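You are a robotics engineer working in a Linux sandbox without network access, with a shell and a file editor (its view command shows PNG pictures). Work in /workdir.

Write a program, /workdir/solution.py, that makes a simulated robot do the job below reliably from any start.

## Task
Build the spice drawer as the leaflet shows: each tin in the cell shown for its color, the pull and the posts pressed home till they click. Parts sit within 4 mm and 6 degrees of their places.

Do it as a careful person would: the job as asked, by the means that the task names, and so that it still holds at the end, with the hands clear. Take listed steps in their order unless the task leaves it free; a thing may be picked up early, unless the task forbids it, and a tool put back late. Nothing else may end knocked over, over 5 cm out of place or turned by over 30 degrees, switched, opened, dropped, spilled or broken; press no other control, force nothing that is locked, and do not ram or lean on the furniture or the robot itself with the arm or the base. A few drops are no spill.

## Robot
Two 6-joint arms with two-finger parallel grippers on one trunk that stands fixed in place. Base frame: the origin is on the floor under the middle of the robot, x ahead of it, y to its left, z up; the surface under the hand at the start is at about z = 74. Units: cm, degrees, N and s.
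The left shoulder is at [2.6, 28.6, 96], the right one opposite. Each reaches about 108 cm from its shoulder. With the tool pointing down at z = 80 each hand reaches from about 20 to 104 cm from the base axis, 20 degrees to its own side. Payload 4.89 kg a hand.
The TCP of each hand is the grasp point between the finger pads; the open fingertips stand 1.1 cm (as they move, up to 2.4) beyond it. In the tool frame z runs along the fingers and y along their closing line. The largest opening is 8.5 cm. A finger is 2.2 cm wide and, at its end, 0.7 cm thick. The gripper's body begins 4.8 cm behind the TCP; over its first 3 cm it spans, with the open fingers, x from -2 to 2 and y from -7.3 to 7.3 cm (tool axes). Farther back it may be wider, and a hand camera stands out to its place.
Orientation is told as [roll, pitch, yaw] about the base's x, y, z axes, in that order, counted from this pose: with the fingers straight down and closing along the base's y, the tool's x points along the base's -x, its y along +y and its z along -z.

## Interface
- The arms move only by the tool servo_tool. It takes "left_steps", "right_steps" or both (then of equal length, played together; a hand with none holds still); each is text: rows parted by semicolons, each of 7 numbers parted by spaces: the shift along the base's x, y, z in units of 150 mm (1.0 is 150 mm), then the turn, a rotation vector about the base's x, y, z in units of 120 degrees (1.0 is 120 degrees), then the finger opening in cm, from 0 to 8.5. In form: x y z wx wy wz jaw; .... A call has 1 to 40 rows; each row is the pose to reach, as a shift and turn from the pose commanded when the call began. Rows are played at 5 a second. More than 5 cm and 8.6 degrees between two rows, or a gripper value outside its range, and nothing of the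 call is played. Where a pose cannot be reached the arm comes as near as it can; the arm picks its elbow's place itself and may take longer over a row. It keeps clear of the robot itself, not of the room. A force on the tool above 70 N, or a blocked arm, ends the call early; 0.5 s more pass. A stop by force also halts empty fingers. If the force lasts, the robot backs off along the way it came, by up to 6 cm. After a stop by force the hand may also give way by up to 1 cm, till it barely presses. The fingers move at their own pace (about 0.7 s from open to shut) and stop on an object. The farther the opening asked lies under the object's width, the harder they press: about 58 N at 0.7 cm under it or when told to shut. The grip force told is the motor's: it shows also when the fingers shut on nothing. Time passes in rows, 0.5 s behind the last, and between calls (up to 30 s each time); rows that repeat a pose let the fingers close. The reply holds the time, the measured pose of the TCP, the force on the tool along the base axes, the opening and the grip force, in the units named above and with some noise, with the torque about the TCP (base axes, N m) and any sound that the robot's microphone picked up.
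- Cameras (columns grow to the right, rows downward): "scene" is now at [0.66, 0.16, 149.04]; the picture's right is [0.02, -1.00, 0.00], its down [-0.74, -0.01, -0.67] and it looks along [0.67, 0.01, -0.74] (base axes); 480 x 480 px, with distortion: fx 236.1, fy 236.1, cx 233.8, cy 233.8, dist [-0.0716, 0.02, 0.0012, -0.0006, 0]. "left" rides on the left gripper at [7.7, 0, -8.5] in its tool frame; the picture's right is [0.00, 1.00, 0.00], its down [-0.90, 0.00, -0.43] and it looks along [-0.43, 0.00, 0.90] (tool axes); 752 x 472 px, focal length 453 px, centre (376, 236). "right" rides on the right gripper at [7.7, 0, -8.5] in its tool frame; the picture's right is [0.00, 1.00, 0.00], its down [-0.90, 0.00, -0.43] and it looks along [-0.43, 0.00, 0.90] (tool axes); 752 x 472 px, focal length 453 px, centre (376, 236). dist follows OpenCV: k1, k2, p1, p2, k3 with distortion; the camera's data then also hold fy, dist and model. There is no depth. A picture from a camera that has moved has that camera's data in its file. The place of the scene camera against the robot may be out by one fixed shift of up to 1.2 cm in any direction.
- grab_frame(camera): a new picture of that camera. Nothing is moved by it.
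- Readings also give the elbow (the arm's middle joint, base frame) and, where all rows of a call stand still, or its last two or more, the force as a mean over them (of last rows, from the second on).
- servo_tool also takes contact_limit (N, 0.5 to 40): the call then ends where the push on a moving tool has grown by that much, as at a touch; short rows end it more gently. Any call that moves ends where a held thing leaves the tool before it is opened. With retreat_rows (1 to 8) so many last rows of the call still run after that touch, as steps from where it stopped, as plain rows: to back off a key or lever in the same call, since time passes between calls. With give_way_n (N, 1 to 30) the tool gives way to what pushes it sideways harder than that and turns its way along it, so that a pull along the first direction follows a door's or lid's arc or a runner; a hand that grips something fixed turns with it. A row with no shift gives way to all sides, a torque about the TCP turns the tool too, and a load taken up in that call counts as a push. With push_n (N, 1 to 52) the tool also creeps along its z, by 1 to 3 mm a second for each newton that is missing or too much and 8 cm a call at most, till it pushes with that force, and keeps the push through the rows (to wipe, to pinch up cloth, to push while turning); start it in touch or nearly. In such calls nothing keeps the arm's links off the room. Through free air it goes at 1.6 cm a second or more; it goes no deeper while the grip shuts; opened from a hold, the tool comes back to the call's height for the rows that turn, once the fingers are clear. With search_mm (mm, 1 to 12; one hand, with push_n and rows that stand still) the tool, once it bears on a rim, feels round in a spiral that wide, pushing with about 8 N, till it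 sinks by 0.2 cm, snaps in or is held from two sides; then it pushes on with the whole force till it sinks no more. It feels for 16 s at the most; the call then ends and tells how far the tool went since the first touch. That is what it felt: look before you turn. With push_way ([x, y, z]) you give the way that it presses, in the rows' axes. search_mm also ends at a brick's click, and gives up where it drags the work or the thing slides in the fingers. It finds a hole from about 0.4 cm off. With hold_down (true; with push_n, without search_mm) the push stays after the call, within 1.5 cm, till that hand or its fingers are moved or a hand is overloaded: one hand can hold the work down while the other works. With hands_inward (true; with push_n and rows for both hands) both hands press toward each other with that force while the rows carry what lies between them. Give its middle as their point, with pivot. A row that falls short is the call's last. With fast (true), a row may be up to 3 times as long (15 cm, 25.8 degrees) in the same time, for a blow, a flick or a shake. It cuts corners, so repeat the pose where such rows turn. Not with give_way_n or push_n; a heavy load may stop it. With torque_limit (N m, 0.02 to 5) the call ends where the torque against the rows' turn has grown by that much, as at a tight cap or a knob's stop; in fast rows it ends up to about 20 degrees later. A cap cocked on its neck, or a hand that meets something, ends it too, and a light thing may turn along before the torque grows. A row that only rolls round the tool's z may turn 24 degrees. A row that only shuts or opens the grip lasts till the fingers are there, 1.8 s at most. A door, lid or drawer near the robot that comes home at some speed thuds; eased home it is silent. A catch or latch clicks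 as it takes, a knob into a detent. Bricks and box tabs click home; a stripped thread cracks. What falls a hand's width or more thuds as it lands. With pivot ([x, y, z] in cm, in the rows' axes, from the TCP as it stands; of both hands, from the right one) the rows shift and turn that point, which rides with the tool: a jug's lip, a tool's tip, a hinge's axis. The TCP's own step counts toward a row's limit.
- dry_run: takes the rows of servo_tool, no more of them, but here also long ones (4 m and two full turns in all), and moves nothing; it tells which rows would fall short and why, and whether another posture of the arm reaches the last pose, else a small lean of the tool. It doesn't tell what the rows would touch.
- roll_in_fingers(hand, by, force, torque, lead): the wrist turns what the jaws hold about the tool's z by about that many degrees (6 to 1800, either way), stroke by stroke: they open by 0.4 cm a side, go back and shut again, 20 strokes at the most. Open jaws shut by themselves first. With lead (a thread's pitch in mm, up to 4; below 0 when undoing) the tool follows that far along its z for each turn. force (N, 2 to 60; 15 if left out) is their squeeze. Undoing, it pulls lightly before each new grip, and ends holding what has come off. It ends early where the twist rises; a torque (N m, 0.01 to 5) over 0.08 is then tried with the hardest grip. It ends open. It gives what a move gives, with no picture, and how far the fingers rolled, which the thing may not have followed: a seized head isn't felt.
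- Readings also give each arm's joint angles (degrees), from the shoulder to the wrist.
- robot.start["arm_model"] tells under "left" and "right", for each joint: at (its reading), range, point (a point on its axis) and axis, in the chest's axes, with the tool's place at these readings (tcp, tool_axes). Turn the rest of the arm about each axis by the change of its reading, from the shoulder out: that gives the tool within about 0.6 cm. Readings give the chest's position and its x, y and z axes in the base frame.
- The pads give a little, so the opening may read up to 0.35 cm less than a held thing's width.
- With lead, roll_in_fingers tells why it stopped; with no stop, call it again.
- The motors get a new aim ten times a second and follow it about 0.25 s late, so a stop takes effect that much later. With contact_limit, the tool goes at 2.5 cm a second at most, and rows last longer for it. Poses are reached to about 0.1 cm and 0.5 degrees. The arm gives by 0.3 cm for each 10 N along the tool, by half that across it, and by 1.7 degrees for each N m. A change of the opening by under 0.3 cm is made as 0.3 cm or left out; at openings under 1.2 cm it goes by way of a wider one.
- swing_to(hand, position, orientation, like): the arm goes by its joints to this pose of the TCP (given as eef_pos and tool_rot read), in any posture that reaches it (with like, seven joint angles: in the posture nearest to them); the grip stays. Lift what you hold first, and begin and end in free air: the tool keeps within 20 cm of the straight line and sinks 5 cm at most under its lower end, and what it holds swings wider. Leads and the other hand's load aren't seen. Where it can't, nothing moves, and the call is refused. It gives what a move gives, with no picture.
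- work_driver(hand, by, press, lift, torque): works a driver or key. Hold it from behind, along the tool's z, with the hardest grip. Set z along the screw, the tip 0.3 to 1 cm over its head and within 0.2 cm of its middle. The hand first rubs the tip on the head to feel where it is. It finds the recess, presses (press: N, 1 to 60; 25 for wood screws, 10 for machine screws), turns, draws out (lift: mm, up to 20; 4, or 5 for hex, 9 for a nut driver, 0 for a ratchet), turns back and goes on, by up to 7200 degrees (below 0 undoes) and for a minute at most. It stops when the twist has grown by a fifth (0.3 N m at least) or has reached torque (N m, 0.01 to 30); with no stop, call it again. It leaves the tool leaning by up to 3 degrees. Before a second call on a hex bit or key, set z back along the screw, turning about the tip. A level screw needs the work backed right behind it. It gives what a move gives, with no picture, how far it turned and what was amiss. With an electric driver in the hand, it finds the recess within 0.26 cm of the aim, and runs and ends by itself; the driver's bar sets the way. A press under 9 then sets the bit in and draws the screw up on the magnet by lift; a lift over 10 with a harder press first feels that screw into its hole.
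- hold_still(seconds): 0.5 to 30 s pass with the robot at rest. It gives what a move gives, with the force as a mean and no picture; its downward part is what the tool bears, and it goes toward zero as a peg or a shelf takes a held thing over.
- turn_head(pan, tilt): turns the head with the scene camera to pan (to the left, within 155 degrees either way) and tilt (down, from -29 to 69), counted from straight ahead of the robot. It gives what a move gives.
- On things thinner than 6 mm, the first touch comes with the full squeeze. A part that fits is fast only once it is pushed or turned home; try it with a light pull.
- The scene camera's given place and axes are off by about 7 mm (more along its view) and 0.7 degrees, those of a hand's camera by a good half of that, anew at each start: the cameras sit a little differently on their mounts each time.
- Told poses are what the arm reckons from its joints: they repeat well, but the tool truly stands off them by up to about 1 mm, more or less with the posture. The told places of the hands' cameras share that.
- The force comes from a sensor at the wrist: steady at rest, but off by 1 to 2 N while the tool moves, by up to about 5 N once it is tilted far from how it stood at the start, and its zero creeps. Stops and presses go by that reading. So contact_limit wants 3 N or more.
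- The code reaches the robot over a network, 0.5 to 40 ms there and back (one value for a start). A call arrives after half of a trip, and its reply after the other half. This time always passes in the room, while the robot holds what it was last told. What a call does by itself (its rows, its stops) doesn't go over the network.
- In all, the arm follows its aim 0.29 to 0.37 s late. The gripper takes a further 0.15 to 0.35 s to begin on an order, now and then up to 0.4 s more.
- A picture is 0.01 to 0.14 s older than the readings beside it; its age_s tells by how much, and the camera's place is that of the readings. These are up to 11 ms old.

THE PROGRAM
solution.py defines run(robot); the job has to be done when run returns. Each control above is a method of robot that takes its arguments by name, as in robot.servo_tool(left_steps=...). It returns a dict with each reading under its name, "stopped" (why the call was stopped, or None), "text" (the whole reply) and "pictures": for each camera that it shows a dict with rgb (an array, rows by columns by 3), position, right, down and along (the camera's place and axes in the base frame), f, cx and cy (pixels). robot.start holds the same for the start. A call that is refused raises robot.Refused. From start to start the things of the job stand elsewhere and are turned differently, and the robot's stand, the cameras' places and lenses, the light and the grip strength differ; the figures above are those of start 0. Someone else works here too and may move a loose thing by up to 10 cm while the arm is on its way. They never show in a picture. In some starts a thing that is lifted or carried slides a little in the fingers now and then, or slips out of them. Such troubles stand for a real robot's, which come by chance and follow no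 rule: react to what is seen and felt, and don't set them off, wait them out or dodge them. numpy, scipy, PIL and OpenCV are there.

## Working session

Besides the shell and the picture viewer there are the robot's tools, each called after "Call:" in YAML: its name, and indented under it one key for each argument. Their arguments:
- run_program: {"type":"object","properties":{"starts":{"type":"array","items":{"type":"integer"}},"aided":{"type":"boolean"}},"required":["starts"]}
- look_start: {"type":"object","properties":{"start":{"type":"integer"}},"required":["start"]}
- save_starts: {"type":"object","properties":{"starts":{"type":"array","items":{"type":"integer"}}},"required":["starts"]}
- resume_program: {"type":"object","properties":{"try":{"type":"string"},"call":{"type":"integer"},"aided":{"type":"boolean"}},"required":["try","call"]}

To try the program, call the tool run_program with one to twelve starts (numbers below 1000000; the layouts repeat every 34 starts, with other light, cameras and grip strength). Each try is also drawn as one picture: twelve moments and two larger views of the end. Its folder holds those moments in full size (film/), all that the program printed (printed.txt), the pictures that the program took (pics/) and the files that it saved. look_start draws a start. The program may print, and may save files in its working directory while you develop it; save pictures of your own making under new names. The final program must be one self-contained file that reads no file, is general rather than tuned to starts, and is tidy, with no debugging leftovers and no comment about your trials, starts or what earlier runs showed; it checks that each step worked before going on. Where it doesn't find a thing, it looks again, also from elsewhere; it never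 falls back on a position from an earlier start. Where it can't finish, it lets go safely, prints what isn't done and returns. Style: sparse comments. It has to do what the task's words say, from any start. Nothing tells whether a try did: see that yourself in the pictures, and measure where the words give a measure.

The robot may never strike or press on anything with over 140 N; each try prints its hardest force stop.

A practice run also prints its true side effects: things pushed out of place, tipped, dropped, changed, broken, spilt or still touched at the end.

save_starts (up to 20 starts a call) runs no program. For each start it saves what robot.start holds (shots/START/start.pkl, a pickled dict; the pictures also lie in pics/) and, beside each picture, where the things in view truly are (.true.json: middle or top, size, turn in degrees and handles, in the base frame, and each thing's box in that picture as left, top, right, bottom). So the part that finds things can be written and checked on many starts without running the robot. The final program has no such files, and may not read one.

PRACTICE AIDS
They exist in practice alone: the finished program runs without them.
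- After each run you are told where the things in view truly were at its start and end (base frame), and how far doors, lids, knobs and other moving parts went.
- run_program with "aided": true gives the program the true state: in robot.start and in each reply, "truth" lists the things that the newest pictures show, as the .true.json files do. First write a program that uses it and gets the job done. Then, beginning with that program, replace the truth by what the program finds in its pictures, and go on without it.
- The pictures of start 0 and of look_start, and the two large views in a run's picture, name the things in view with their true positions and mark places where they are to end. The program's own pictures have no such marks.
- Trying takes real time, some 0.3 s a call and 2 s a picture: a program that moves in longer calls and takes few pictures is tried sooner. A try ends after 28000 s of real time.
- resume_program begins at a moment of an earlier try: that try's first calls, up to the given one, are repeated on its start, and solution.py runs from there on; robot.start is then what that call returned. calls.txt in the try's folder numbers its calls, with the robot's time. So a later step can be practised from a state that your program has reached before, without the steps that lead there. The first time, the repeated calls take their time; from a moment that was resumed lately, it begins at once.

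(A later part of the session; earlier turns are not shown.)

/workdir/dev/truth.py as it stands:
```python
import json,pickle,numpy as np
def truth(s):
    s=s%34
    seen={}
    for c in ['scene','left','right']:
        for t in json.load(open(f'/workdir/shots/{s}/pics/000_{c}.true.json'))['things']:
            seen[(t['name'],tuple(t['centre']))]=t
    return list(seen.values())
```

```bash
cd /workdir && cat src/60_job.py dev/trace.py dev/lg.sh dev/t_plan.py dev/data.py
```

```text
# ---------------------------------------------------------------- the job

class Thing:
    def __init__(self, shape, T):
        self.shape, self.pose, self.seat = shape, T, None
        self.rest = (T, RESTS.get(shape, []))


class Move:
    """One way to fit a part: the arm, the tool's pose in the part's frame, and the part's pose in the box's frame."""

    def __init__(self, arm, part, grip, seat, jaw, drop):
        self.arm, self.part, self.grip, self.seat, self.jaw, self.drop = arm, part, grip, seat, jaw, drop
        self.how = HANDLING[part.shape]


class Job:
    def __init__(self, robot):
        self.arms = [Arm(robot, "right"), Arm(robot, "left")]
        self.table = find_table(robot.start["pictures"]["scene"])
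        self.things, self.views, self.table_doubt = [], [], 4.0
        self.box = self.leaflet = self.plan = self.busy = None

    # ---- what stands where

    def other(self, arm):
        return self.arms[arm is self.arms[0]]

    def placed(self, *skip):
        return [(t.pose, t.shape.solids) for t in self.things if t not in skip]

    def planner(self, arm, skip=(), load=np.zeros((0, 3)), alone=False):
        room = TABLE.solids + [block((-150, 60), (self.table_doubt - 61.9, -90), (-74, 150)), block((36, 70), (-90, 150), (-74, 150))]
        leaflet, half = (self.table @ pose((6, 0, 0)), 40) if self.leaflet is None else (self.leaflet, 22)
        walls = [(self.table, room), (leaflet @ pose(pitch=30), [block((-0.7, 4), (-half, half), (0, 30.5))]),
                 (np.eye(4), [block((-10, 21), (-57, 57), (0, 81))])]
        things = self.placed(*skip) + [t.rest for t in self.things if t not in skip or not len(load)]
        if self.plan is None:
            things.append((self.table, [block((-35, 35), (-60, 60), (0, 13))]))
        return Planner(arm, None if alone else self.other(arm), walls, things, load)

    def set_box(self, T):
        self.box.pose = T
        for thing in self.things:
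            if thing.seat is not None:
                thing.pose = T @ thing.seat

    # ---- getting about

    def go(self, arm, goals, planner, jaw=WIDE, holding=False):
        """Takes the arm to the first of the goals that it finds a way to."""
        for goal in itertools.islice(goals, 4):
            path = planner.route(arm.now, goal, jaw if holding else max(jaw, arm.width))
            if path:
                return arm.play(path + [goal], None if holding else jaw)
        return False

    def use(self, arm):
        """Sends the other arm out of the way."""
        other = self.other(arm)
        if self.busy is not arm:
            planner = self.planner(other)
            goals = (tool((x, other.side * y, 106), other.side * yaw)
                     for x, y in ((40, 42), (44, 34), (44, 24)) for yaw in (0, -30, 30, -60, 60))
            self.go(other, (T for T in goals if planner.free(T, WIDE, 2)), planner)
        self.busy = arm

    def view_of(self, arm, target, distance, yaw=None, **options):
        self.use(arm)
        planner = self.planner(arm)
        yaw = angles(self.table)[0] if yaw is None else yaw
        return arm.look() if self.go(arm, planner.viewpoints(target, distance, yaw, **options), planner) else None

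    def wide_view(self, arm, target, **options):
        view = self.view_of(arm, target, 42, **options)
        if view:
            view.tone = table_tone(view, self.table)
        return view

    def nearest_arms(self, point):
        return sorted(self.arms, key=lambda a: np.linalg.norm(point[:2] - a.base[:2]) - 8 * (a is self.busy))

    # ---- the first look round

    def survey(self, shift=0.0):
        spots = [apply(self.table, (x + shift / 2, y + shift, 2)) for x, y in
                 ((-14, -42), (10, -42), (10, -14), (-14, -14), (-14, 14), (10, 14), (10, 42), (-14, 42))]
        for spot in spots:
            for arm in self.arms if spot[1] < 0 else self.arms[::-1]:
                view = self.wide_view(arm, spot)
                if view:
                    self.views.append(view)
                    break
        for arm in self.arms:
            arm.camera.tone = np.median([v.tone for v in self.views if v.camera is arm.camera] or [v.tone for v in self.views], axis=0)

    def find_all(self, shape, count, others):
        for shift in (7, -7, None):
            poses = find(shape, count, self.views, self.table, (34, 59), others)
            if len(poses) == count:
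                return [Thing(shape, T) for T in poses]
            if shift:
                self.survey(shift)
        raise Trouble("the %s was not found" % shape.name)

    def calibrate(self, arm, around):
        """Corrects the arm's camera on the box; gives the close views."""
        centre, close = self.box.pose[:3, 3], []
        heading = np.degrees(np.arctan2(*(centre - arm.base)[1::-1]))
        for turn, distance in ((110, 30), (40, 26), (-40, 34), (-110, 30))[::arm.side]:
            close.append(self.view_of(arm, centre, distance, heading + turn, spread=(0, -15, 15, -30, 30, -50, 50)))
        close = [v for v in close if v]
        for views in (close + [v for v in self.views if v.camera is arm.camera], close):
            box, used = calibrate(arm.camera, self.box.pose, views, around)
            if len([v for v in close if v in used]) >= min(3, max(len(close), 1)):
                self.box.pose = box
                note("calibrated", arm.name, arm.camera.error, len(used), box[:3, 3], angles(box))  #dev
                return close
            arm.camera.error = np.zeros(7)
            found = find(BOX, 1, close[-2:], self.box.pose, (14, 14), [])
            self.box.pose = found[0] if found else self.box.pose
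        return []

    def turn_right_way(self, thing, views):
        """Settles which way round a part stands, with more looks from its sides where that isn't plain."""
        for side in (30, 210, 120, 300, 70, 250, None):
            around = self.placed(thing) + [t.rest for t in self.things]
            thing.pose, margin = which_way(thing.shape, thing.pose, views, around)
            note("which way", thing.shape.name, angles(thing.pose)[0], margin)  #dev
            if margin > 9 or side is None:
                return
            arm, yaw = self.nearest_arms(thing.pose[:3, 3])[0], np.degrees(np.arctan2(thing.pose[1, 3], thing.pose[0, 3])) + side - 60
            view = self.view_of(arm, thing.pose[:3, 3] - (0, 0, 2), 27, yaw, sight=apply(pose(yaw=yaw), (0.64, 0, -0.77)))
            if view:
                views = views + [view]
                thing.pose = Fit(thing.shape, thing.pose, [view], (0.7, 0.7, 0, 0, 0, 2), around).pose

    def read_leaflet(self):
        ahead = self.table[:3, :3] @ (0.82, 0, -0.57)
        views = [v for v in self.views if abs(apply(inv(self.table), v.hand[:3, 3])[1]) < 25]
        for y, distance in ((-4, 36), (-12, 32), (4, 32), (-18, 38), (12, 38)):
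            target = apply(self.table, (16, y, 7)) if self.leaflet is None else apply(self.leaflet, on_sheet(10.5 + y / 4, 6))
            view = self.view_of(self.nearest_arms(target)[0], target, distance, sight=ahead)
            if view:
                views.append(view)
                self.leaflet = find_leaflet(views, self.table, self.placed())
                plan = self.leaflet is not None and read_plan(view, self.leaflet)
                if plan:
                    return plan
        raise Trouble("the leaflet could not be read")

    def look_round(self):
        self.survey()
        self.box = self.find_all(BOX, 1, [])[0]
        front = find(FRONT, 1, self.views, self.table, (34, 59), [])
        close = []
        for arm in sorted(self.arms, key=lambda a: a is not self.busy):
            for _ in range(2):
                views = self.calibrate(arm, [(T, FRONT.solids) for T in front])
                if views:
                    break
            close += views
        self.things = [self.box]
        for shape, count in [(FRONT, 1), *[(tin, 1) for tin in TINS.values()], (SHORT, 3), (LONG, 2), (POST_RACK, 1), (RAIL, 2), (PULL, 1)]:
            self.things += self.find_all(shape, count, self.things)
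        rack = self.stock(POST_RACK)[0]
        self.things += [Thing(POST, rack.pose @ pose((x, 0, 4.8))) for x in (-6.3, -2.1, 2.1, 6.3)]
        for t in self.things: note(t.shape.name, t.pose[:3, 3], angles(t.pose)[0].round(1))  #dev
        self.plan = self.read_leaflet()
        note(self.plan)  #dev
        self.turn_right_way(self.box, close)
        for shape in (FRONT, PULL):
            self.turn_right_way(self.stock(shape)[0], self.views + close)

    def stock(self, shape):
        return [t for t in self.things if t.shape is shape and t.seat is None]

    def seated(self, shape):
        return [t for t in self.things if t.shape is shape and t.seat is not None]

    # ---- choosing a grip

    def choose(self, shape, seat, parts):
        """The best way for either arm to take one of the parts and put it in the seat, or None."""
        how, found = HANDLING[shape], []
        for arm, part in itertools.product(self.arms, parts):
            stock, drawer = self.planner(arm, [part], alone=True), self.planner(arm, [part], alone=True)
            puts = {}
            for cost, grip in sorted(how.grips(not shape.period), key=lambda g: g[0]):
                cost += 0.6 * (arm is not self.busy)
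                if found and cost > min(f[0] for f in found):
                    break
                take = self.judge(stock, part.pose @ grip, how, how.gaps, (0,), PICK_HOVER)
                for turn in how.turns if take else ():
                    goal = self.box.pose @ seat @ pose(yaw=turn) @ grip
                    key = tuple(np.round(goal.ravel(), 2) + 0)
                    if key not in puts:
                        puts[key] = self.judge(drawer, goal, how, (0.35,), how.drops, how.entry + 4)
                    if puts[key]:
                        total = cost + take[0] + puts[key][0] + abs(take[1] - puts[key][1]) / 90
                        found.append((total, Move(arm, part, grip, seat @ pose(yaw=turn), take[2], puts[key][3])))
        for cost, move in sorted(found, key=lambda f: f[0])[:6]:
            start = raised(move.part.pose @ move.grip, LIFTS.get(shape, 3))
            goal = raised(self.box.pose @ move.seat @ move.grip, how.entry + 2.5)
            if self.carrier(move, alone=True).route(start, goal, how.width, 60):
                note("chose", shape.name, move.arm.name, round(cost, 1), "grip", move.grip[:3, 3], angles(move.grip @ DOWN), "put", angles(goal @ DOWN), move.jaw, move.drop)  #dev
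                return move
        return None

    @staticmethod
    def judge(planner, T, how, gaps, drops, hover):
        """Cost, wrist yaw, opening and drop for the fingers round a part at this pose, or None if they don't fit."""
        if not planner.arm.posture(T) or not planner.free(raised(T, hover), how.width + 2 * gaps[0], 0.1):
            return None
        for drop, (k, side) in itertools.product(drops, enumerate(gaps)):
            jaw = how.width + 2 * side
            rooms = np.array([planner.room(raised(T, drop + up), jaw) for up in (0, hover / 2)]).min(0)
            if rooms[0] >= 0 and rooms[1] >= 0.1:
                spare, yaw, _ = planner.arm.posture(raised(T, hover))
                return 2 * drop + k + 3 * max(0, 0.6 - rooms[1]) + 0.5 * max(0, 5 - spare), yaw, jaw, drop
        return None

    def carrier(self, move, alone=False):
        load = apply(inv(move.grip), move.part.shape.outline((50, 0, 0))[:, 0])
        return self.planner(move.arm, [move.part], load[::len(load) // 60 + 1], alone)

    # ---- taking a part

    def sight(self, thing, view, reach):
        """Corrects a standing thing's pose by a view; tells whether it is there."""
        around = self.placed(thing) + [t.rest for t in self.things]
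        fit = Fit(thing.shape, thing.pose, [view], reach, around)
        colour = colour_share(thing.shape, fit.pose, [view], around)
        note("sight", thing.shape.name, view.number, "q %.2f n %d col %.2f" % (fit.quality, fit.seen, colour), untwist(inv(thing.pose) @ fit.pose)[[0, 1, 5]])  #dev
        if fit.quality < 0.3 or fit.seen < 15:
            return False
        thing.pose = fit.pose
        return True

    def take(self, move):
        arm, part, how = move.arm, move.part, move.how
        self.use(arm)
        planner = self.planner(arm)
        hovers = (raised(part.pose @ move.grip, PICK_HOVER + more) for more in (4, 2, 0))
        if not self.go(arm, (T for T in hovers if planner.free(T, WIDE, 0.3)), planner):
            if not self.go(arm, [raised(part.pose @ move.grip, PICK_HOVER)], planner, move.jaw):
                raise Trouble("no way to the " + part.shape.name)
        turn = 4 * bool(part.shape.period)
        if not self.sight(part, arm.look(), (2 if turn else 1.2, 1.2, 0, 0, 0, turn)):
            raise Trouble("the %s is not where it was" % part.shape.name)
        goal = part.pose @ move.grip
        arm.move(raised(goal, how.depth + 1.5), move.jaw, step=1.5, rest=1)
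        if not arm.play(arm.line(arm.now, goal, 0.5) + [goal], contact_limit=5):
            raise Trouble("the fingers met something at the " + part.shape.name)
        arm.grip(0)
        if abs(arm.width - how.width + 0.15) > 0.4:
            raise Trouble("the fingers missed the " + part.shape.name)
        move.grip = inv(part.pose) @ arm.now
        self.in_hand(move, arm.look())  #dev
        arm.move(raised(arm.now, LIFTS.get(part.shape, 3)), step=0.8)

    def in_hand(self, move, view):
        shape = move.part.shape
        guess, turn = view.hand @ inv(move.grip), bool(shape.period)
        fit = Fit(shape, guess, [view], (0.1, 0.25, 0, 0, 0, 0.6 * turn), spread=(0.01 if turn else 0.1, 0.1, 0.01, 0, 0, 0.2 * turn))
        loose = Fit(shape, guess, [view], (1.5, 0.25, 1.0, 0, 6, 0.5 * turn))
        note("in hand", view.number, "q %.2f n %d" % (fit.quality, fit.seen), untwist(inv(guess) @ fit.pose)[[0, 1, 5]], "loose %.2f" % loose.quality, untwist(inv(guess) @ loose.pose)[[0, 2, 4]])  #dev
        return fit.pose

    # ---- putting it in

    def aim(self, move):
        """Looks at the drawer and the held part; gives the tool's pose with the part in its seat."""
        view = move.arm.look()
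        held = self.in_hand(move, view)
        base = self.seated(FRONT)[0] if move.part.shape is PULL else self.box
        around = self.placed(base, move.part) + [(held, move.part.shape.solids)]
        fit = Fit(base.shape, base.pose, [view], (0.8, 0.8, 0.15, 0, 0, 1.5), around, (0.8, 0.8, 0.05, 0, 0, 1.5))
        note("base", "q %.2f n %d" % (fit.quality, fit.seen), untwist(inv(base.pose) @ fit.pose)[[0, 1, 2, 5]], fit.doubt[[0, 1, 2, 5]])  #dev
        if fit.quality < 0.4:
            raise Trouble("the box is not where it was")
        self.set_box(fit.pose @ inv(base.pose) @ self.box.pose)
        return self.box.pose @ move.seat @ inv(held) @ view.hand

    def ease_in(self, move, goal):
        """Lowers the part through its entry by feel: it follows chamfers and sweeps over a rim that it lands on."""
        arm, how = move.arm, move.how
        axes = (self.box.pose @ move.seat)[:3, :3]
        free, load, sweeps = arm.nudge(np.zeros(3)), np.zeros(6), 0
        for _ in range(30):
            force, depth = load[:3] @ axes, goal[2, 3] + how.entry - arm.now[2, 3]
            note("  depth %.2f" % depth, "at", (arm.now[:3, 3] - goal[:3, 3]) @ axes[:, :2], "F", force, "M", load[3:] @ axes)  #dev
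            if force[2] < 1.5 and depth > 0.6:
                return True
            if force[2] < 1.5:
                shifts = [(0, 0, -0.2 if depth > -0.3 else -0.3)]
            elif np.hypot(*force[:2]) > max(1.0, 0.5 * force[2]):
                shifts = [(*(0.1 * force[:2] / np.hypot(*force[:2])), 0)]
            elif depth > 0.6:
                return True
            elif sweeps < len(SWEEPS):
                along, across = SWEEPS[sweeps]
                side = np.r_[np.arange(0.1, across + 0.01, 0.1), across, np.arange(across - 0.1, -0.01, -0.1)]
                shifts = [(along, y, 0) for y in np.r_[0, side, -side]]
                sweeps += 1
                note("  sweep", along, across)  #dev
            else:
                return False
            load = arm.nudge(*(axes @ by for by in shifts)) - free
        return False

    def put(self, move):
        arm, part, how = move.arm, move.part, move.how
        hover = raised(self.box.pose @ move.seat @ move.grip, how.entry + 2.5)
        if part.shape is FRONT:
            hover = shifted(hover, self.box.pose[:3, :3] @ (7, 0, 1))
        if not self.go(arm, [hover], self.carrier(move), how.width, holding=True):
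            raise Trouble("no way to the drawer with the " + part.shape.name)
        goal = self.aim(move)
        for attempt in range(2):
            if part.shape is FRONT:
                aside = shifted(goal, self.box.pose[:3, 0] * -0.4)
                arm.move(raised(aside, how.entry + 2.5), step=2)
                arm.move(raised(aside, how.entry + 0.4), step=0.7, rest=1)
            else:
                arm.move(raised(goal, how.entry + 0.6), step=1, rest=1)
                goal = self.aim(move)
            arm.settle(raised(goal, how.entry + 0.4))
            force = arm.force
            if self.ease_in(move, goal):
                end = raised(arm.now, goal[2, 3] + move.drop - 0.15 - arm.now[2, 3])
                arm.play(arm.line(arm.now, end, 0.3), contact_limit=10)
                left = arm.now[2, 3] - goal[2, 3] - move.drop
                note("  left", round(left, 2))  #dev
                if left < 0.25 or how.click:
                    break
            arm.move(raised(arm.now, goal[2, 3] + how.entry + 1.5 - arm.now[2, 3]), step=1, rest=1)
        else:
            raise Trouble("the %s would not go in" % part.shape.name)
        if how.click:
            arm.play([arm.now] * 12, push_n=50, push_way=[0, 0, -1])
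            note("  pressed", round(arm.now[2, 3] - goal[2, 3], 2), arm.text.split("\n")[-3:])  #dev
            arm.unload(force)
        arm.grip(how.width + 0.7)
        part.seat = move.seat
        self.set_box(self.box.pose)
        arm.move(raised(arm.now, how.depth + 1), step=1)
        arm.move(raised(arm.now, 5), WIDE, step=1.2, rest=1)
        view = arm.look()
        fit = Fit(part.shape, part.pose, [view], (0.4, 0.3, 1.0, 0, 2, 1 * bool(part.shape.period)), self.placed(part))  #dev
        note("seated", view.number, "q %.2f n %d" % (fit.quality, fit.seen), untwist(inv(part.pose) @ fit.pose))  #dev

    def steps(self):
        front = pose((-15.48, 0, 6.0), -90)
        yield from ((LONG, pose((0, y, 0))) for y in ROWS)
        yield from ((SHORT, pose((x, 0, 0), 90)) for x in COLUMNS)
        yield FRONT, front
        yield PULL, front @ pose((0, -0.69, -0.05))
        yield from ((TINS[colour], pose((*self.plan[colour], 2.4))) for colour in TINS)
        yield from ((POST, pose((x, y, 4.8))) for x, y in HOLES)
        yield from ((RAIL, pose((0, y, 4.6))) for y in (-10.4, 10.4))

    def build(self):
        self.look_round()
        for shape, seat in self.steps():
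            note("=====", shape.name)  #dev
            move = self.choose(shape, seat, self.stock(shape))
            if move is None:
                note("NO GRIP")  #dev
                continue
            self.take(move)
            self.put(move)


SWEEPS = [(0, 0.3), (0.15, 0.3), (-0.3, 0.3), (0.45, 0.4), (-0.6, 0.4)]
PICK_HOVER = 8.0
LIFTS = {LONG: 3.0, SHORT: 3.0, FRONT: 3.5, POST: 2.5, RAIL: 2.0}


def run(robot):
    try:
        Job(robot).build()
    except Trouble as trouble:
        print("Not done:", trouble)
import builtins,time,traceback,pickle
np.set_printoptions(precision=2, suppress=True, linewidth=250)
_log=open('log.txt','w');_n=[0];_views=[];_m={}
def note(*a): builtins.print(*a,file=_log,flush=True)
def print(*a): note(*a);builtins.print(*a)
def note_view(v):
    v.number='#%d'%(_n[0]+1);_n[0]+=1;_views.append((_n[0],v.camera.name,v.camera.error.copy(),v.fingers,v.tone));_m[v.camera.name]=(v.camera.bias_turn,v.camera.bias_shift);pickle.dump(_m,open('mounts.pkl','wb'));pickle.dump(_views,open('views.pkl','wb'))
def trace(arm, T, options):
    _n[0]+=1
    extra = [l for l in arm.text.split('\n') if not l.startswith(('t:', 'left_', 'right_', 'chest', 'head', 'left joints', 'right joints'))]
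    t=[l for l in arm.text.split('\n') if l.startswith('t:')]
    note('    ~%d'%_n[0],t[0] if t else '', arm.name[0], arm.now[:3, 3], angles(arm.now @ DOWN).round(1), 'e',np.round(gap(arm.now,T),2), 'F', arm.force, 'M', arm.torque, 'w', arm.width, options or '', ' | '.join(extra).replace("the force on the tool changed by as much as was asked; the commanded pose now lies on the row's line, as far along as the tool got",'touch'))
#!/bin/bash
# lg.sh run start [from-pattern]
sed -n "/${3:-=====}/,\$p" /workdir/runs/$1_start$2/log.txt | grep -v '^    ~' | sed -E 's/ +/ /g; s/\[ /[/g; s/ \]/]/g' | cut -c1-${W:-170}
from data import *
import time
S.note=lambda *a:None
class R: pass
def job(n):
    r=R();r.start=pickle.load(open(f'/workdir/shots/{n}/start.pkl','rb'));J=S.Job(r)
    yaw=round(S.angles(J.table)[0]/15)*15;J.table=S.pose(J.table[:3,3],yaw)@S.pose((1.7,1.5,0));J.table_doubt=0
    J.things=[S.Thing(s,T) for s,T in true_things(n)];J.box=[t for t in J.things if t.shape is S.BOX][0]
    far=max(S.apply(S.inv(J.table),S.apply(t.pose,[(13,0,0),(-13,0,0)]))[:,0].max() for t in J.things if t.shape is S.LONG)
    J.leaflet=J.table@S.pose((max(10,far+3),0,.5))
    J.plan={'red': (-9.9, 0.0), 'green': (-3.3, 6.6), 'blue': (9.9, 0.0), 'yellow': (3.3, -6.6)};return J
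def why(J,sh,seat):
    how=S.HANDLING[sh]
    for arm in J.arms:
        for part in J.stock(sh):
            pl=J.planner(arm,[part],alone=True);a=[];b=[];both=0
            for cost,grip in how.grips(not sh.period):
                t=J.judge(pl,part.pose@grip,how,how.gaps,(0,),S.PICK_HOVER)
                p=any(J.judge(pl,J.box.pose@seat@S.pose(yaw=u)@grip,how,(0.35,),how.drops,how.entry+4) for u in how.turns[::3 if len(how.turns)>2 else 1])
                k=(round(np.linalg.norm(grip[:2,3])),round(S.angles(grip@S.DOWN)[1]))
                if t:a.append(k)
                if p:b.append(k)
                both+=bool(t and p)
            print('   ',arm.name,part.pose[:2,3].round(1),round(S.angles(part.pose)[0]),'seat',(J.box.pose@seat)[:2,3].round(1),'take',sorted(set(a))[:8],'put',sorted(set(b))[:8],'both',both)
if __name__=='__main__':
  for n in map(int,sys.argv[1:]):
    J=job(n);out=[];t=time.time()
    for sh,seat in J.steps():
        if not J.stock(sh): out.append(sh.name[:2]+':?');continue
        m=J.choose(sh,seat,J.stock(sh))
        if m is None: print(' ',n,sh.name);why(J,sh,seat);out.append(sh.name[:2]+':NONE');p=J.stock(sh)[0];p.seat=seat
        else:
            m.part.seat=m.seat;J.busy=m.arm;a=S.angles(m.grip@S.DOWN)
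            out.append('%s%s%d'%(sh.name[0],m.arm.name[0].upper(),round(a[1]))+('/%d'%round(np.linalg.norm(m.grip[:2,3])) if sh is S.LONG else '')+('d%g'%m.drop if m.drop else ''))
        J.set_box(J.box.pose)
    print(n,' '.join(o for o in out if o[2:] not in('0','0/0')),flush=True)
import json,glob,pickle,cv2,numpy as np,sys,os
sys.path.insert(0,'/workdir/dev')
from truth import truth
def pic(f):
    j=json.load(open(f[:-4]+'.json'));j['rgb']=cv2.imread(f)[...,::-1].copy();j['file']=f;return j
def files(d):
    fs=[f for f in sorted(glob.glob(d+'/pics/*.png')) if not os.path.basename(f).startswith('000')]
    L=json.load(open(d+'/log.json'));return list(zip(L['log'],fs)),np.array(L['table'])
sys.path.insert(0,'/workdir')
import types
def load():
    m=types.ModuleType('S');exec(compile(''.join(open(f).read()+'\n' for f in sorted(glob.glob('/workdir/src/*.py'))),'src','exec'),m.__dict__);return m
S=load()
np.set_printoptions(precision=3,suppress=True,linewidth=200)
def num(d): return int(d.rstrip('/').split('start')[-1])
def views(d):
    st=pickle.load(open(f'/workdir/shots/{num(d)}/start.pkl','rb'));cams={h:S.Camera(st,h) for h in ('left','right')}
    fs,table=files(d);out=[]
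    for t,f in fs:
        v=S.View(pic(f),cams['left' if 'left' in f else 'right'],8.5);v.tag=t;v.file=f;v.tone=S.table_tone(v,table);out.append(v)
    return out,cams,table
def true_things(n):
    out=[];names={'salt':'blue','curry':'yellow','basil':'green','paprika':'red'};posts=[]
    for t in truth(n):
        c=np.array(t['centre']);w=t['yaw'];k=t['name']
        mk=lambda sh,dw=0:S.pose((*c[:2],74+sh.top),w+dw)
        if 'box' in k: out.append((S.BOX,mk(S.BOX)@S.pose((.5,0,0))))
        elif 'long' in k: out.append((S.LONG,mk(S.LONG)))
        elif 'short' in k: out.append((S.SHORT,mk(S.SHORT)))
        elif 'front' in k: out.append((S.FRONT,mk(S.FRONT,-90)))
        elif 'pull' in k: out.append((S.PULL,mk(S.PULL,-90)))
        elif 'tin' in k: sh=S.TINS[names[k.split()[0]]];out.append((sh,mk(sh)))
        elif 'gallery' in k: out.append((S.RAIL,mk(S.RAIL)))
        elif 'post' in k: posts.append(mk(S.POST))
    P=max(posts,key=lambda T:T[1,3])
    out+=[(S.POST,P@S.pose((4.2*i,0,0))) for i in range(4)]+[(S.POST_RACK,P@S.pose((6.3,0,-4.8)))]
    return out
def overlay(v,items,around=(),sc=2,g=0.6):
    im=cv2.resize(pic(v.file)['rgb'][...,::-1],None,fx=sc,fy=sc,interpolation=cv2.INTER_CUBIC);im=(255*(im/255.)**g).astype(np.uint8)
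    for sh,T in items:
        e=S.Edges(v,sh,T,[(U,s.solids) for s,U in items if U is not T]+list(around))
        for p,m in zip(e.pixels,e.match()):
            cv2.circle(im,tuple(np.round(((p+.5)*sc-.5)*16).astype(int)),16,(0,255,0) if m>.4 else (0,0,255),-1,cv2.LINE_AA,4)
    return np.ascontiguousarray(im[::-1,::-1])
def calviews(d):
    V,cams,table=views(d)
    for h,e in pickle.load(open(f'/workdir/tmp/cal{num(d)}.pkl','rb')).items(): cams[h].error=e
    return V,cams,table
import copy
def runviews(d):
    st=pickle.load(open(f'/workdir/shots/{num(d)%34}/start.pkl','rb')) if not os.path.exists(d+'/mounts.pkl') else None
    fs=[f for f in sorted(glob.glob(d+'/pics/*.png')) if not os.path.basename(f).startswith('000') and 'scene' not in f]
    out={}
    for rec,f in zip(pickle.load(open(d+'/views.pkl','rb')),fs):
        n,name,err,fingers=rec[:4]
        if st: cam=S.Camera(st,name)
        else: cam=S.Camera.__new__(S.Camera);cam.name=name;cam.bias_turn,cam.bias_shift=pickle.load(open(d+'/mounts.pkl','rb'))[name];cam.tone=rec[4]
        cam.error=err;v=S.View(pic(f),cam,8.5);v.fingers=fingers;v.file=f;v.number='#%d'%n;out[n]=v
    return out
```

```bash
cd /workdir && ls runs | tail -20 && ls runs/013_start32 && cat dev/truth.py && ls shots | wc -l && ./dev/lg.sh 013 32 | grep -v depth | tail -60
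```

```text
010_start2
010_start21
010_start23
010_start24
010_start25
010_start3
010_start31
010_start33
011_start17
011_start19
011_start32
011_start4
012_start17
012_start19
012_start32
012_start4
013_start17
013_start19
013_start32
013_start4
calls.txt
film
film.png
log.txt
mounts.pkl
pics
printed.txt
solution.py
views.pkl
import json,pickle,numpy as np
def truth(s):
    s=s%34
    seen={}
    for c in ['scene','left','right']:
        for t in json.load(open(f'/workdir/shots/{s}/pics/000_{c}.true.json'))['things']:
            seen[(t['name'],tuple(t['centre']))]=t
    return list(seen.values())
34
base q 0.85 n 114 [0.02 -0.02 0.05 -0.09] [0.01 0.01 0.01 0.03]
in hand #290 q 0.84 n 48 [0.03 0.03 0.] loose 0.86 [0.03 -0.04 0.01]
base q 0.90 n 103 [-0.02 0.01 -0. 0.04] [0.01 0. 0.01 0.03]
 left -0.08
seated #304 q 0.87 n 52 [0.04 0.04 -0.15 -0. -0.1 0.]
===== post
chose post right 0.0 grip [0. 0. -0.9] [165. -0. 0.] put [-105.12 -0. 0.01] 2.8 0
sight post #307 q 0.78 n 47 col 0.14 [0. -0.05 0.]
in hand #311 q 0.46 n 32 [-0.08 0.02 0.] loose 0.52 [-0.04 0.06 -0.24]
in hand #314 q 0.86 n 33 [-0.08 0.02 0.] loose 0.90 [-0.09 0. -0.43]
base q 0.86 n 19 [0.08 0.01 -0. -0.27] [0.1 0.1 0.05 0.53]
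in hand #316 q 0.87 n 33 [-0.08 0.02 0.] loose 0.91 [-0.1 0. -0.45]
base q 0.76 n 12 [-0.03 -0.01 -0. 0.04] [0.21 0.22 0.05 1.15]
 sweep 0 0.3
 left 0.06
 pressed -1.56 ['chest axes: [[1.0, 0.0, 0.0012], [0.0, 1.0, 0.0004], [-0.0012, -0.0004, 1.0]]', 'head pan, tilt: [1.7, 52.9]', 'heard: snap']
seated #334 q 0.86 n 40 [-0.07 -0. -0.11 0. -0.13 -0.]
===== post
chose post right 0.0 grip [0. 0. -0.9] [-30. -0. 0.] put [59.65 0. -0.01] 2.8 0
sight post #337 q 0.73 n 45 col 0.22 [0.04 -0.01 0.]
in hand #341 q 0.71 n 31 [0.03 0.04 0.] loose 0.75 [-0.01 0.05 0.11]
in hand #344 q 0.69 n 31 [0.02 0.03 0.] loose 0.78 [0. 0.04 0.31]
base q 0.93 n 87 [-0.05 0.02 -0.02 0.19] [0.01 0.01 0.01 0.04]
in hand #346 q 0.64 n 31 [0.02 0.04 0.] loose 0.68 [-0.03 0.06 0.04]
base q 0.92 n 63 [-0.02 0.05 -0.02 -0.02] [0.01 0.01 0.02 0.04]
 left 0.11
 pressed -1.52 ['chest axes: [[1.0, 0.0, 0.0012], [0.0, 1.0, -0.0001], [-0.0012, 0.0001, 1.0]]', 'head pan, tilt: [1.7, 52.9]', 'heard: snap']
seated #362 q 0.84 n 37 [0.14 -0.06 -0.35 0. -0.38 0.]
===== post
chose post right 2.1 grip [-0.33 0.19 -0.96] [150. 16. 0.] put [-120.17 16. 0.01] 2.8 0
sight post #365 q 0.74 n 31 col 0.20 [-0.03 0.02 0.]
in hand #369 q 0.39 n 31 [-0.08 -0.02 0.] loose 0.45 [0. 0.17 0.07]
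in hand #372 q 0.47 n 28 [-0.06 -0.01 0.] loose 0.48 [-0.06 0.02 -0.29]
base q 0.86 n 39 [0.05 -0.01 0.02 0.09] [0.01 0.02 0.03 0.05]
in hand #374 q 0.47 n 28 [-0.06 -0.01 0.] loose 0.49 [-0.04 0.05 -0.07]
base q 0.92 n 27 [-0.04 -0.01 -0. 0.] [0.01 0.02 0.02 0.07]
 sweep 0 0.3
 left 0.08
 pressed -0.56 ['chest axes: [[1.0, 0.0, 0.0015], [0.0, 1.0, 0.0004], [-0.0015, -0.0004, 1.0]]', 'head pan, tilt: [1.7, 52.9]', 'heard: snap']
seated #393 q 0.79 n 39 [-0.11 0.02 -0.4 -0. 0.13 0.]
===== post
chose post right 0.0 grip [0. 0. -0.9] [-30. -0. 0.] put [59.93 -0. -0.01] 2.8 0
sight post #396 q 0.72 n 45 col 0.19 [0.04 0.02 0.]
in hand #400 q 0.56 n 32 [0.02 0.07 0.] loose 0.61 [-0.05 0.09 -0.15]
in hand #403 q 0.65 n 32 [0.02 0.07 0.] loose 0.68 [-0.04 0.08 -0.08]
base q 0.90 n 53 [-0.02 -0. -0.02 0.01] [0.01 0.01 0.02 0.06]
in hand #405 q 0.59 n 32 [0.03 0.07 0.] loose 0.68 [-0.06 0.1 -0.06]
base q 0.88 n 46 [-0.04 -0.01 -0.03 0.06] [0.01 0.02 0.03 0.06]
 left 0.12
 pressed -1.48 ['chest axes: [[1.0, 0.0, 0.0014], [0.0, 1.0, -0.0001], [-0.0014, 0.0001, 1.0]]', 'head pan, tilt: [1.7, 52.9]', 'heard: snap']
seated #421 q 0.74 n 39 [0.02 -0.01 -0.07 -0. 0.24 0.]
===== rail
chose rail right 1.0 grip [4.4 -0. 1.1] [180. -0. 0.] put [-89.92 0.05 -0.01] 2.5999999999999996 0
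sight rail #423 q 0.89 n 110 col 0.45 [-0.04 -0.02 -0.04]
in hand #427 q 0.74 n 36 [-0.02 -0.02 -0.21] loose 0.77 [-0.02 0.08 0.57]
in hand #430 q 0.65 n 36 [-0.02 -0.01 -0.18] loose 0.74 [-0.03 -0.1 -0.89]
base q 0.79 n 29 [0.05 0.05 -0. 0.07] [0.01 0.06 0.05 0.09]
in hand #432 q 0.68 n 36 [-0.02 -0. -0.19] loose 0.73 [-0.03 -0.1 -0.67]
base q 0.00 n 0 [0. 0. 0. 0.] [0.8 0.8 0.05 1.5]
Not done: the box is not where it was
```

View /workdir/start0/pics/000_scene.png

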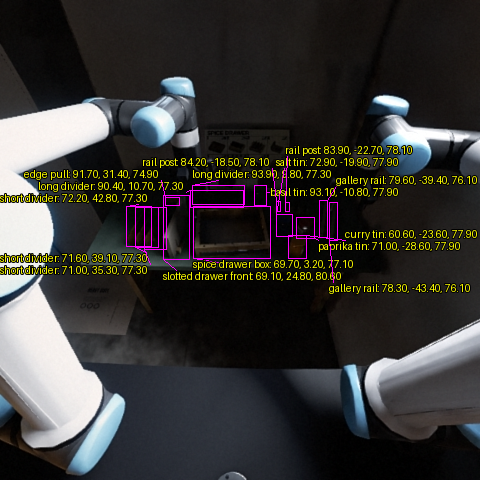

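View /workdir/runs/013_start32/film.png

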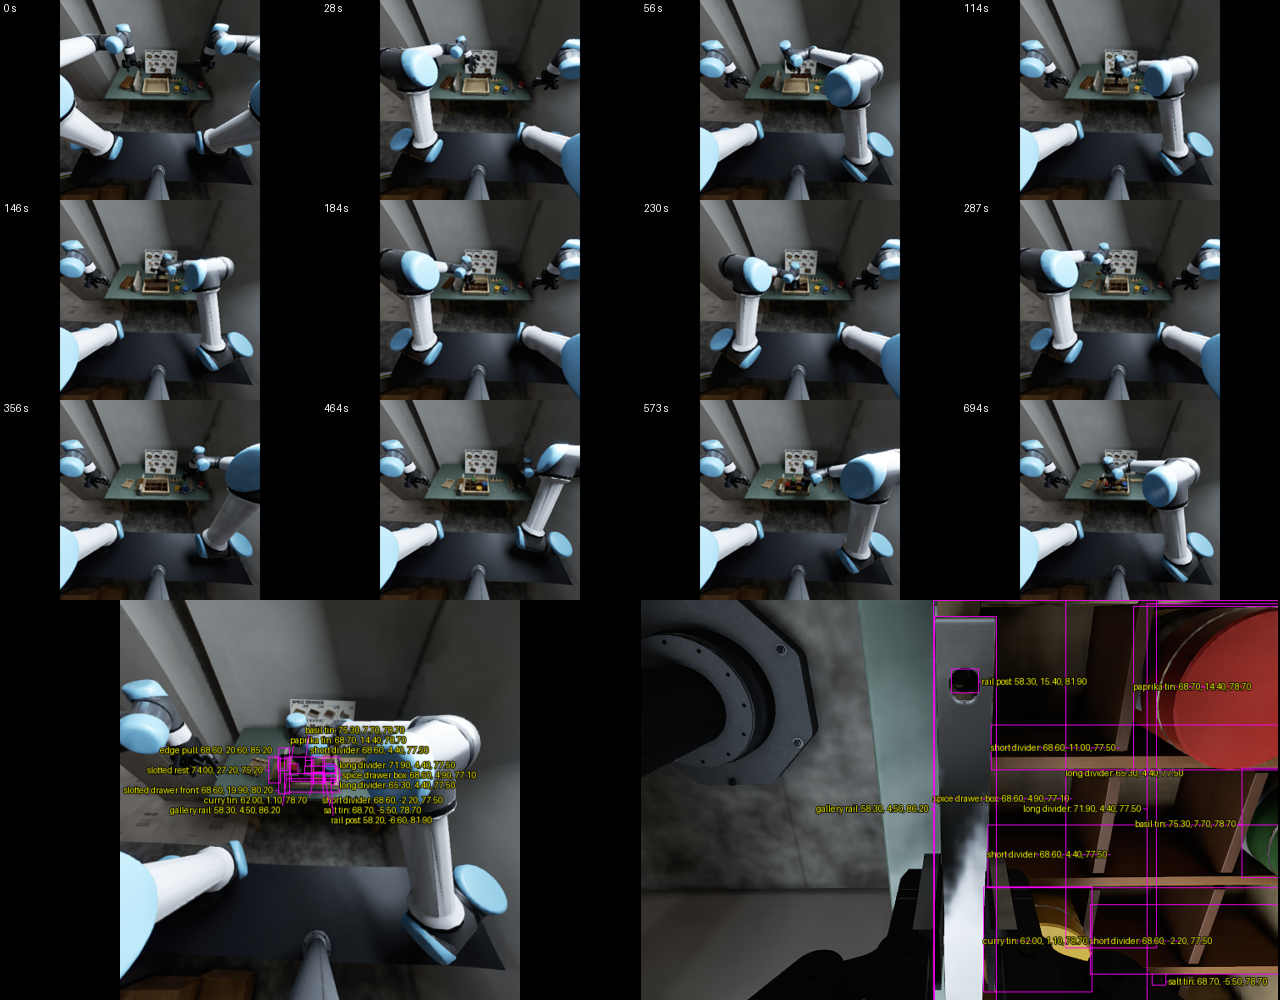

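```bash
cd /workdir && cat dev/plot_layouts.py dev/t_table.py; ls tmp | head -50; cat runs/013_start32/printed.txt | tail -20; ls runs/013_start32/film
```

```text
import sys; sys.path.insert(0,'/workdir/dev')
from truth import *
import cv2
ims=[]
col={'paprika':(0,0,255),'basil':(0,200,0),'curry':(0,220,220),'salt':(255,80,0),'edge':(0,150,255)}
for s in range(34):
    im=np.zeros((240,390,3),np.uint8)+30
    for t in truth(s):
        c=np.array(t['centre'][:2]);a=np.radians(t['yaw']);u=np.array([np.cos(a),np.sin(a)]);v=np.array([-u[1],u[0]])
        P=lambda p:(int((60-p[1])*3),int((112-p[0])*3) if s!=19 else int((100-p[0])*3))
        k=col.get(t['name'].split()[0],(220,220,220))
        if 'tin' in t['name']: cv2.circle(im,P(c),8,k,-1);continue
        pts=[P(c+u*t['size'][0]/2*i+v*t['size'][1]/2*j) for i,j in[(1,1),(1,-1),(-1,-1),(-1,1)]]
        cv2.polylines(im,[np.array(pts)],True,k,1)
        if t['name'] in('spice drawer box','slotted drawer front','edge pull'): cv2.line(im,P(c),P(c-u*6),(255,0,255),1)
    cv2.putText(im,str(s),(3,15),0,0.5,(0,255,255),1);cv2.rectangle(im,(0,0),(389,239),(90,90,90))
    ims.append(im)
ims+=[ims[0]*0]
cv2.imwrite('tmp/m.png',np.vstack([np.hstack(ims[i:i+5]) for i in range(0,35,5)]))
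for n in ['long divider','short divider','slotted drawer front','gallery rail','edge pull','rail post','tin']:
    A=np.array([t['centre']+[t['yaw']] for s in range(34) if s!=19 for t in truth(s) if n in t['name']])
    print(n,A.min(0),A.max(0))
for t in truth(19): print(t['name'],t['centre'],t['yaw'])
import sys; sys.path.insert(0,'dev')
from truth import *
import cv2,time
from scipy.spatial.transform import Rotation as Rot
def project(pic,P):
    R=np.array([pic['right'],pic['down'],pic['along']]).T
    Q=(P-pic['position'])@R;z=np.maximum(Q[...,2],1e-3);x,y=Q[...,0]/z,Q[...,1]/z
    k1,k2,p1,p2,k3=pic['dist'];r2=x*x+y*y;g=1+k1*r2+k2*r2**2+k3*r2**3
    u=x*g+2*p1*x*y+p2*(r2+2*x*x);v=y*g+p1*(r2+2*y*y)+2*p2*x*y
    return np.stack([u*pic['f']+pic['cx']-.5,v*pic['fy']+pic['cy']-.5],-1).astype(np.float32)
def find(pic):
    im=cv2.GaussianBlur(pic['rgb'].astype(np.float32),(0,0),1.0)
    L=np.log(im+6);green=L[...,1]-0.8*L[...,0]-0.2*L[...,2]
    green=np.clip(green-np.median(green),-0.02,0.12)
    best=(-1,)
    a=np.arange(20,150,1.);b=np.arange(-110,110,1.)
    for yaw in np.arange(-70,70.1,1):
        c,s=np.cos(np.radians(yaw)),np.sin(np.radians(yaw))
        P=np.stack(np.broadcast_arrays(a[:,None]*c-b*s,a[:,None]*s+b*c,74.),-1)
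        q=project(pic,P);m=cv2.remap(green,q[...,0],q[...,1],cv2.INTER_LINEAR)
        box=lambda w,h:cv2.boxFilter(m,-1,(w,h),normalize=False,borderType=cv2.BORDER_CONSTANT)
        mid=box(121,71)
        sc=(mid-box(109,59))*2-(box(133,83)-mid)*2+0.25*mid
        i,j=np.unravel_index(sc.argmax(),sc.shape)
        if sc[i,j]>best[0]: best=(sc[i,j],yaw,P[i,j])
    return best,green
ims=[]
for s in range(34):
    pic=pickle.load(open(f'shots/{s}/start.pkl','rb'))['pictures']['scene']
    t=time.time();(sc,yaw,c),g=find(pic)
    R=Rot.from_euler('z',yaw,degrees=True).as_matrix()
    T=truth(s);loc=lambda n:np.array([R.T@(np.array(t['centre'])-c) for t in T if n in t['name']])
    print(s,round(sc),yaw,c.round(1),'box',loc('box')[0,:2].round(1),'tin y',loc('tin')[:,1].min().round(1),'rail y',loc('gallery')[:,1].min().round(1),round(time.time()-t,2))
    im=(255*(pic['rgb'][...,::-1]/255.)**0.6).astype(np.uint8).copy()
    C=np.array([[-35,-60,0],[35,-60,0],[35,60,0],[-35,60,0.]])
    P=np.concatenate([np.linspace(C[i],C[(i+1)%4],10) for i in range(4)])@R.T+c
    cv2.polylines(im,[project(pic,P).round().astype(np.int32)],True,(0,0,255))
    ims.append(im[100:370,40:440])
ims+=[ims[0]*0]
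cv2.imwrite('tmp/v.png',np.vstack([np.hstack(ims[i:i+5]) for i in range(0,35,5)]))
a.txt
b.txt
cal0.pkl
cal1.pkl
cal11.pkl
cal19.pkl
cal2.pkl
cal21.pkl
cal23.pkl
cal24.pkl
cal25.pkl
cal3.pkl
cal31.pkl
cal33.pkl
cal8r.npy
log.json
m.png
p1.txt
p2.txt
v.png
v2.png
v3.png
Not done: the box is not where it was
00_0s.png
01_28s.png
02_56s.png
03_114s.png
04_146s.png
05_184s.png
06_230s.png
07_287s.png
08_356s.png
09_464s.png
10_573s.png
11_694s.png
```

```bash
cd /workdir && python3 dev/plot_layouts.py | head -8; cat tmp/p1.txt tmp/p2.txt | cut -c1-220 | head -90
```

```text
long divider [  85.3   -6.6   77.3 -109. ] [ 98.8  10.7  77.3 -73. ]
short divider [ 64.8  23.2  77.3 -37. ] [82.7 45.7 77.3 33. ]
slotted drawer front [ 67.6  14.7  80.6 -99. ] [ 83.2  27.2  80.6 -82. ]
gallery rail [ 62.8 -54.6  76.1 -18. ] [ 91.7 -31.3  76.1  31. ]
edge pull [  76.3   22.7   74.9 -176. ] [108.8  46.1  74.9 178. ]
rail post [  75.9  -32.8   78.1 -122. ] [ 96.7 -14.4  78.1 -69. ]
tin [  53.2  -60.    77.9 -178. ] [103.3 -10.8  77.9 179. ]
spice drawer box [53.3, -42.9, 77.1] -136.0
0 lR30/6 gR10 pR16 rR-10
  1 rail
    right [ 81.8 -44. ] 18 seat [58.4  6.2] take [] put [(0, -20), (0, -10), (0, 0), (0, 10), (0, 20), (1, 30), (4, -20), (4, -10)] both 0
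    left [ 81.8 -44. ] 18 seat [58.4  6.2] take [] put [(0, -20), (0, -10), (0, 0), (0, 10), (0, 20), (1, 30), (4, -20), (4, -10)] both 0
1 lL0/2 lR22/1 gR10 pR16 ra:NONE
2 lL15/3 lL30/3 yR20 gR20 pR24
3 lR8/0 lR38/1 yR20 rR10 pR16 rR30
4 lR15/0 bR10 pR8
  5 rail
    right [ 74.5 -41.7] 2 seat [79.4  3.3] take [] put [(0, -20), (0, -10), (0, 0), (0, 10), (0, 20), (1, 30), (4, -20), (4, -10)] both 0
    left [ 74.5 -41.7] 2 seat [79.4  3.3] take [] put [(0, -20), (0, -10), (0, 0), (0, 10), (0, 20), (1, 30), (4, -20), (4, -10)] both 0
5 lL15/0 lR30/3 bR30 pR16 ra:NONE
6 lR15/5 lR30/3 pL10 yR20 pR8 pR8 pR16 pR8 rR-20
  7 rail
    right [ 74.  -40.9] 0 seat [80.3  5.1] take [] put [(0, -20), (0, -10), (0, 0), (0, 10), (0, 20), (1, 30), (4, -20), (4, -10)] both 0
    left [ 74.  -40.9] 0 seat [80.3  5.1] take [] put [(0, -20), (0, -10), (0, 0), (0, 10), (0, 20), (1, 30), (4, -20), (4, -10)] both 0
7 lL15/0 pu:? bR30 gR10 pR16 ra:NONE
8 lL15/0 lL30/1 gR30 rR10 pR16
9 lR15/3 lR38/1 pL10 rR30 pR16 rR-20
  10 rail
    right [ 73.2 -44.3] -12 seat [77.5  2.5] take [] put [(0, -20), (0, -10), (0, 0), (0, 10), (0, 20), (1, 30), (4, -20), (4, -10)] both 0
    left [ 73.2 -44.3] -12 seat [77.5  2.5] take [] put [(0, -20), (0, -10), (0, 0), (0, 10), (0, 20), (1, 30), (4, -20), (4, -10)] both 0
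10 lL8/0 pL-10 pR8 pR8 ra:NONE
  11 pull
    right [108.8  34.2] 113 seat [69.3 20.6] take [] put [(0, -20), (0, -10), (0, 10), (0, 20), (1, 30), (1, 40), (2, -20), (2, -10)] both 0
    left [108.8  34.2] 113 seat [69.3 20.6] take [] put [(0, -20), (0, -10), (0, 0), (0, 10), (0, 20), (1, 30), (1, 40), (2, -20)] both 0
11 lL15/3 lL30/1 pu:NONE yR30 pR16
  12 rail
    right [ 75.9 -41. ] -1 seat [80.3  3.8] take [] put [(0, -20), (0, -10), (0, 0), (0, 10), (0, 20), (1, 30), (4, -20), (4, -10)] both 0
    left [ 75.9 -41. ] -1 seat [80.3  3.8] take [] put [(0, -20), (0, -10), (0, 0), (0, 10), (0, 20), (1, 30), (4, -20), (4, -10)] both 0
12 lL8/0 lL8/0 gR30 pR16 ra:NONE
  13 rail
    right [ 71.2 -49.9] -14 seat [77.2 -1. ] take [] put [(0, -20), (0, -10), (0, 0), (0, 10), (0, 20), (1, 30), (4, -20), (4, -10)] both 0
    left [ 71.2 -49.9] -14 seat [77.2 -1. ] take [] put [(0, -20), (0, -10), (0, 0), (0, 10), (0, 20), (1, 30), (4, -20), (4, -10)] both 0
13 lR8/0 ra:NONE
  14 pull
    right [97.3 26.7] -137 seat [68.4 14.5] take [] put [(0, -20), (0, -10), (0, 0), (0, 10), (0, 20), (1, 30), (1, 40), (2, -20)] both 0
    left [97.3 26.7] -137 seat [68.4 14.5] take [] put [(0, -20), (0, -10), (0, 0), (0, 10), (0, 20), (1, 30), (1, 40), (2, -20)] both 0
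14 lR0/2 lR22/3 pu:NONE gR20 pR8 rR-20
15 lL15/0 lL30/3 yR20 gR10 pR32 rR-10 rR30
16 lR15/3 lR38/3 bR20 pR16
17 lL22/1 bR20 gR10 pR8
18 lR15/3 lR30/1 pR16
19 pR10 gR10
20 lR15/3 lR30/3 pR8 pR8 pR16 pR8
21 lL15/0 lL30/1 pR16 rR10 rR-10
  22 red tin
    right [ 67.1 -34.8] -62 seat [ 69.7 -10.3] take [(0, -30), (0, -20), (0, -10), (0, 0), (0, 10), (0, 20), (0, 30), (1, 40)] put [(0, -30), (0, -20), (0, -10), (0, 0), (0, 10), (0, 20), (0, 30), (1, 40)] both 169
    left [ 67.1 -34.8] -62 seat [ 69.7 -10.3] take [(0, -30), (0, -20), (0, 20), (0, 30), (1, 40)] put [(0, -30), (0, -20), (0, -10), (0, 0), (0, 10), (0, 20), (0, 30), (1, 40)] both 21
  22 rail
    right [ 69.1 -46.3] 4 seat [78.9  0.8] take [] put [(0, -20), (0, -10), (0, 0), (0, 10), (0, 20), (1, 30), (4, -20), (4, -10)] both 0
    right [ 69.4 -50.5] 4 seat [78.9  0.8] take [] put [(0, -20), (0, -10), (0, 0), (0, 10), (0, 20), (1, 30), (4, -20), (4, -10)] both 0
    left [ 69.1 -46.3] 4 seat [78.9  0.8] take [] put [(0, -20), (0, -10), (0, 0), (0, 10), (0, 20), (1, 30), (4, -20), (4, -10)] both 0
    left [ 69.4 -50.5] 4 seat [78.9  0.8] take [] put [(0, -20), (0, -10), (0, 0), (0, 10), (0, 20), (1, 30), (4, -20), (4, -10)] both 0
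  22 rail
    right [ 69.4 -50.5] 4 seat [58.2 -1.8] take [] put [(0, -20), (0, -10), (0, 0), (0, 10), (0, 20), (1, 30), (4, -20), (4, -10)] both 0
    left [ 69.4 -50.5] 4 seat [58.2 -1.8] take [] put [(0, -20), (0, -10), (0, 0), (0, 10), (0, 20), (1, 30), (4, -20), (4, -10)] both 0
22 lL15/0 bR10 re:NONE pR8 ra:NONE ra:NONE
  23 rail
    right [ 87.5 -43.3] 3 seat [86.5  4.6] take [] put [(0, -20), (0, 20), (1, 30), (4, 30), (5, -20), (5, -10), (5, 10), (5, 20)] both 0
    left [ 87.5 -43.3] 3 seat [86.5  4.6] take [] put [(0, -20), (0, -10), (0, 0), (0, 10), (0, 20), (1, 30), (4, -20), (4, -10)] both 0
23 lR22/11 lR46/9d1 pL30 bR20 gR10 rR10 pR32 pR8 ra:NONE
24 lL15/5 pR8 rR10 rR-20
25 lR15/3 lR46/1 gR30 pR24
  26 long divider
    right [97.5  0.4] -88 seat [79.7  3. ] take [] put [(0, 0), (0, 8), (0, 15), (1, 22), (1, 30), (1, 38), (1, 46), (1, 54)] both 0
    left [97.5  0.4] -88 seat [79.7  3. ] take [(9, 54), (10, 60), (11, 54), (11, 60), (13, 46), (13, 54), (13, 60)] put [(0, 0), (0, 8), (0, 15), (1, 22), (1, 30), (1, 38), (1, 46), (1, 54)] both 0
26 lL30/6 lo:NONE gR10 rR10 pR32 pR16 rR-10
27 lL8/0 lL22/3 pR24 rR-20
  28 rail
    right [ 84.2 -54.6] 13 seat [82.7 -6.4] take [] put [(0, -20), (0, -10), (0, 0), (0, 10), (0, 20), (1, 30), (4, -20), (4, -10)] both 0
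    left [ 84.2 -54.6] 13 seat [82.7 -6.4] take [] put [(0, -20), (0, -10), (0, 10), (0, 20), (1, 30), (4, -20), (4, 0), (4, 20)] both 0
28 lR15/0 lR30/3 gR20 pR8 ra:NONE
  29 pull
    right [98.1 29.5] 88 seat [73.5 14.1] take [] put [(0, -20), (0, -10), (0, 0), (0, 10), (0, 20), (1, 30), (1, 40), (2, -20)] both 0
    left [98.1 29.5] 88 seat [73.5 14.1] take [] put [(0, -20), (0, -10), (0, 0), (0, 10), (0, 20), (1, 30), (1, 40), (2, -20)] both 0
29 lR15/0 lR30/1 pu:NONE yR10 pR16
30 lR15/0 lR30/3 bR10 rR20 pR16
  31 long divider
    right [98.8  0.8] -93 seat [79.   5.1] take [] put [(0, 0), (0, 8), (0, 15), (1, 22), (1, 30), (1, 38), (1, 46), (1, 54)] both 0
    left [98.8  0.8] -93 seat [79.   5.1] take [] put [(0, 0), (0, 8), (0, 15), (1, 22), (1, 30), (1, 38), (1, 46), (1, 54)] both 0
  31 rail
    right [ 78.  -40.1] 1 seat [86.1  5.7] take [] put [(0, -20), (0, 20), (1, 30), (4, 30), (5, -20), (5, 20), (5, 30)] both 0
    left [ 78.  -40.1] 1 seat [86.1  5.7] take [] put [(0, -20), (0, -10), (0, 0), (0, 10), (0, 20), (1, 30), (4, -20), (4, -10)] both 0
31 lR30/9 lo:NONE bR30 yR10 gR10 rR10 pR32 pR8 ra:NONE
32 lR8/0 lR22/1 rR20 pR16
  33 long divider
    right [97.2 -1.9] -83 seat [72.5 -4.5] take [] put [(0, 0), (0, 8), (0, 15), (1, 22), (1, 30), (1, 38), (1, 46), (1, 54)] both 0
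    left [97.2 -1.9] -83 seat [72.5 -4.5] take [] put [(0, 0), (0, 8), (0, 15), (1, 22), (1, 30), (1, 38), (1, 46), (1, 54)] both 0
  33 red tin
```

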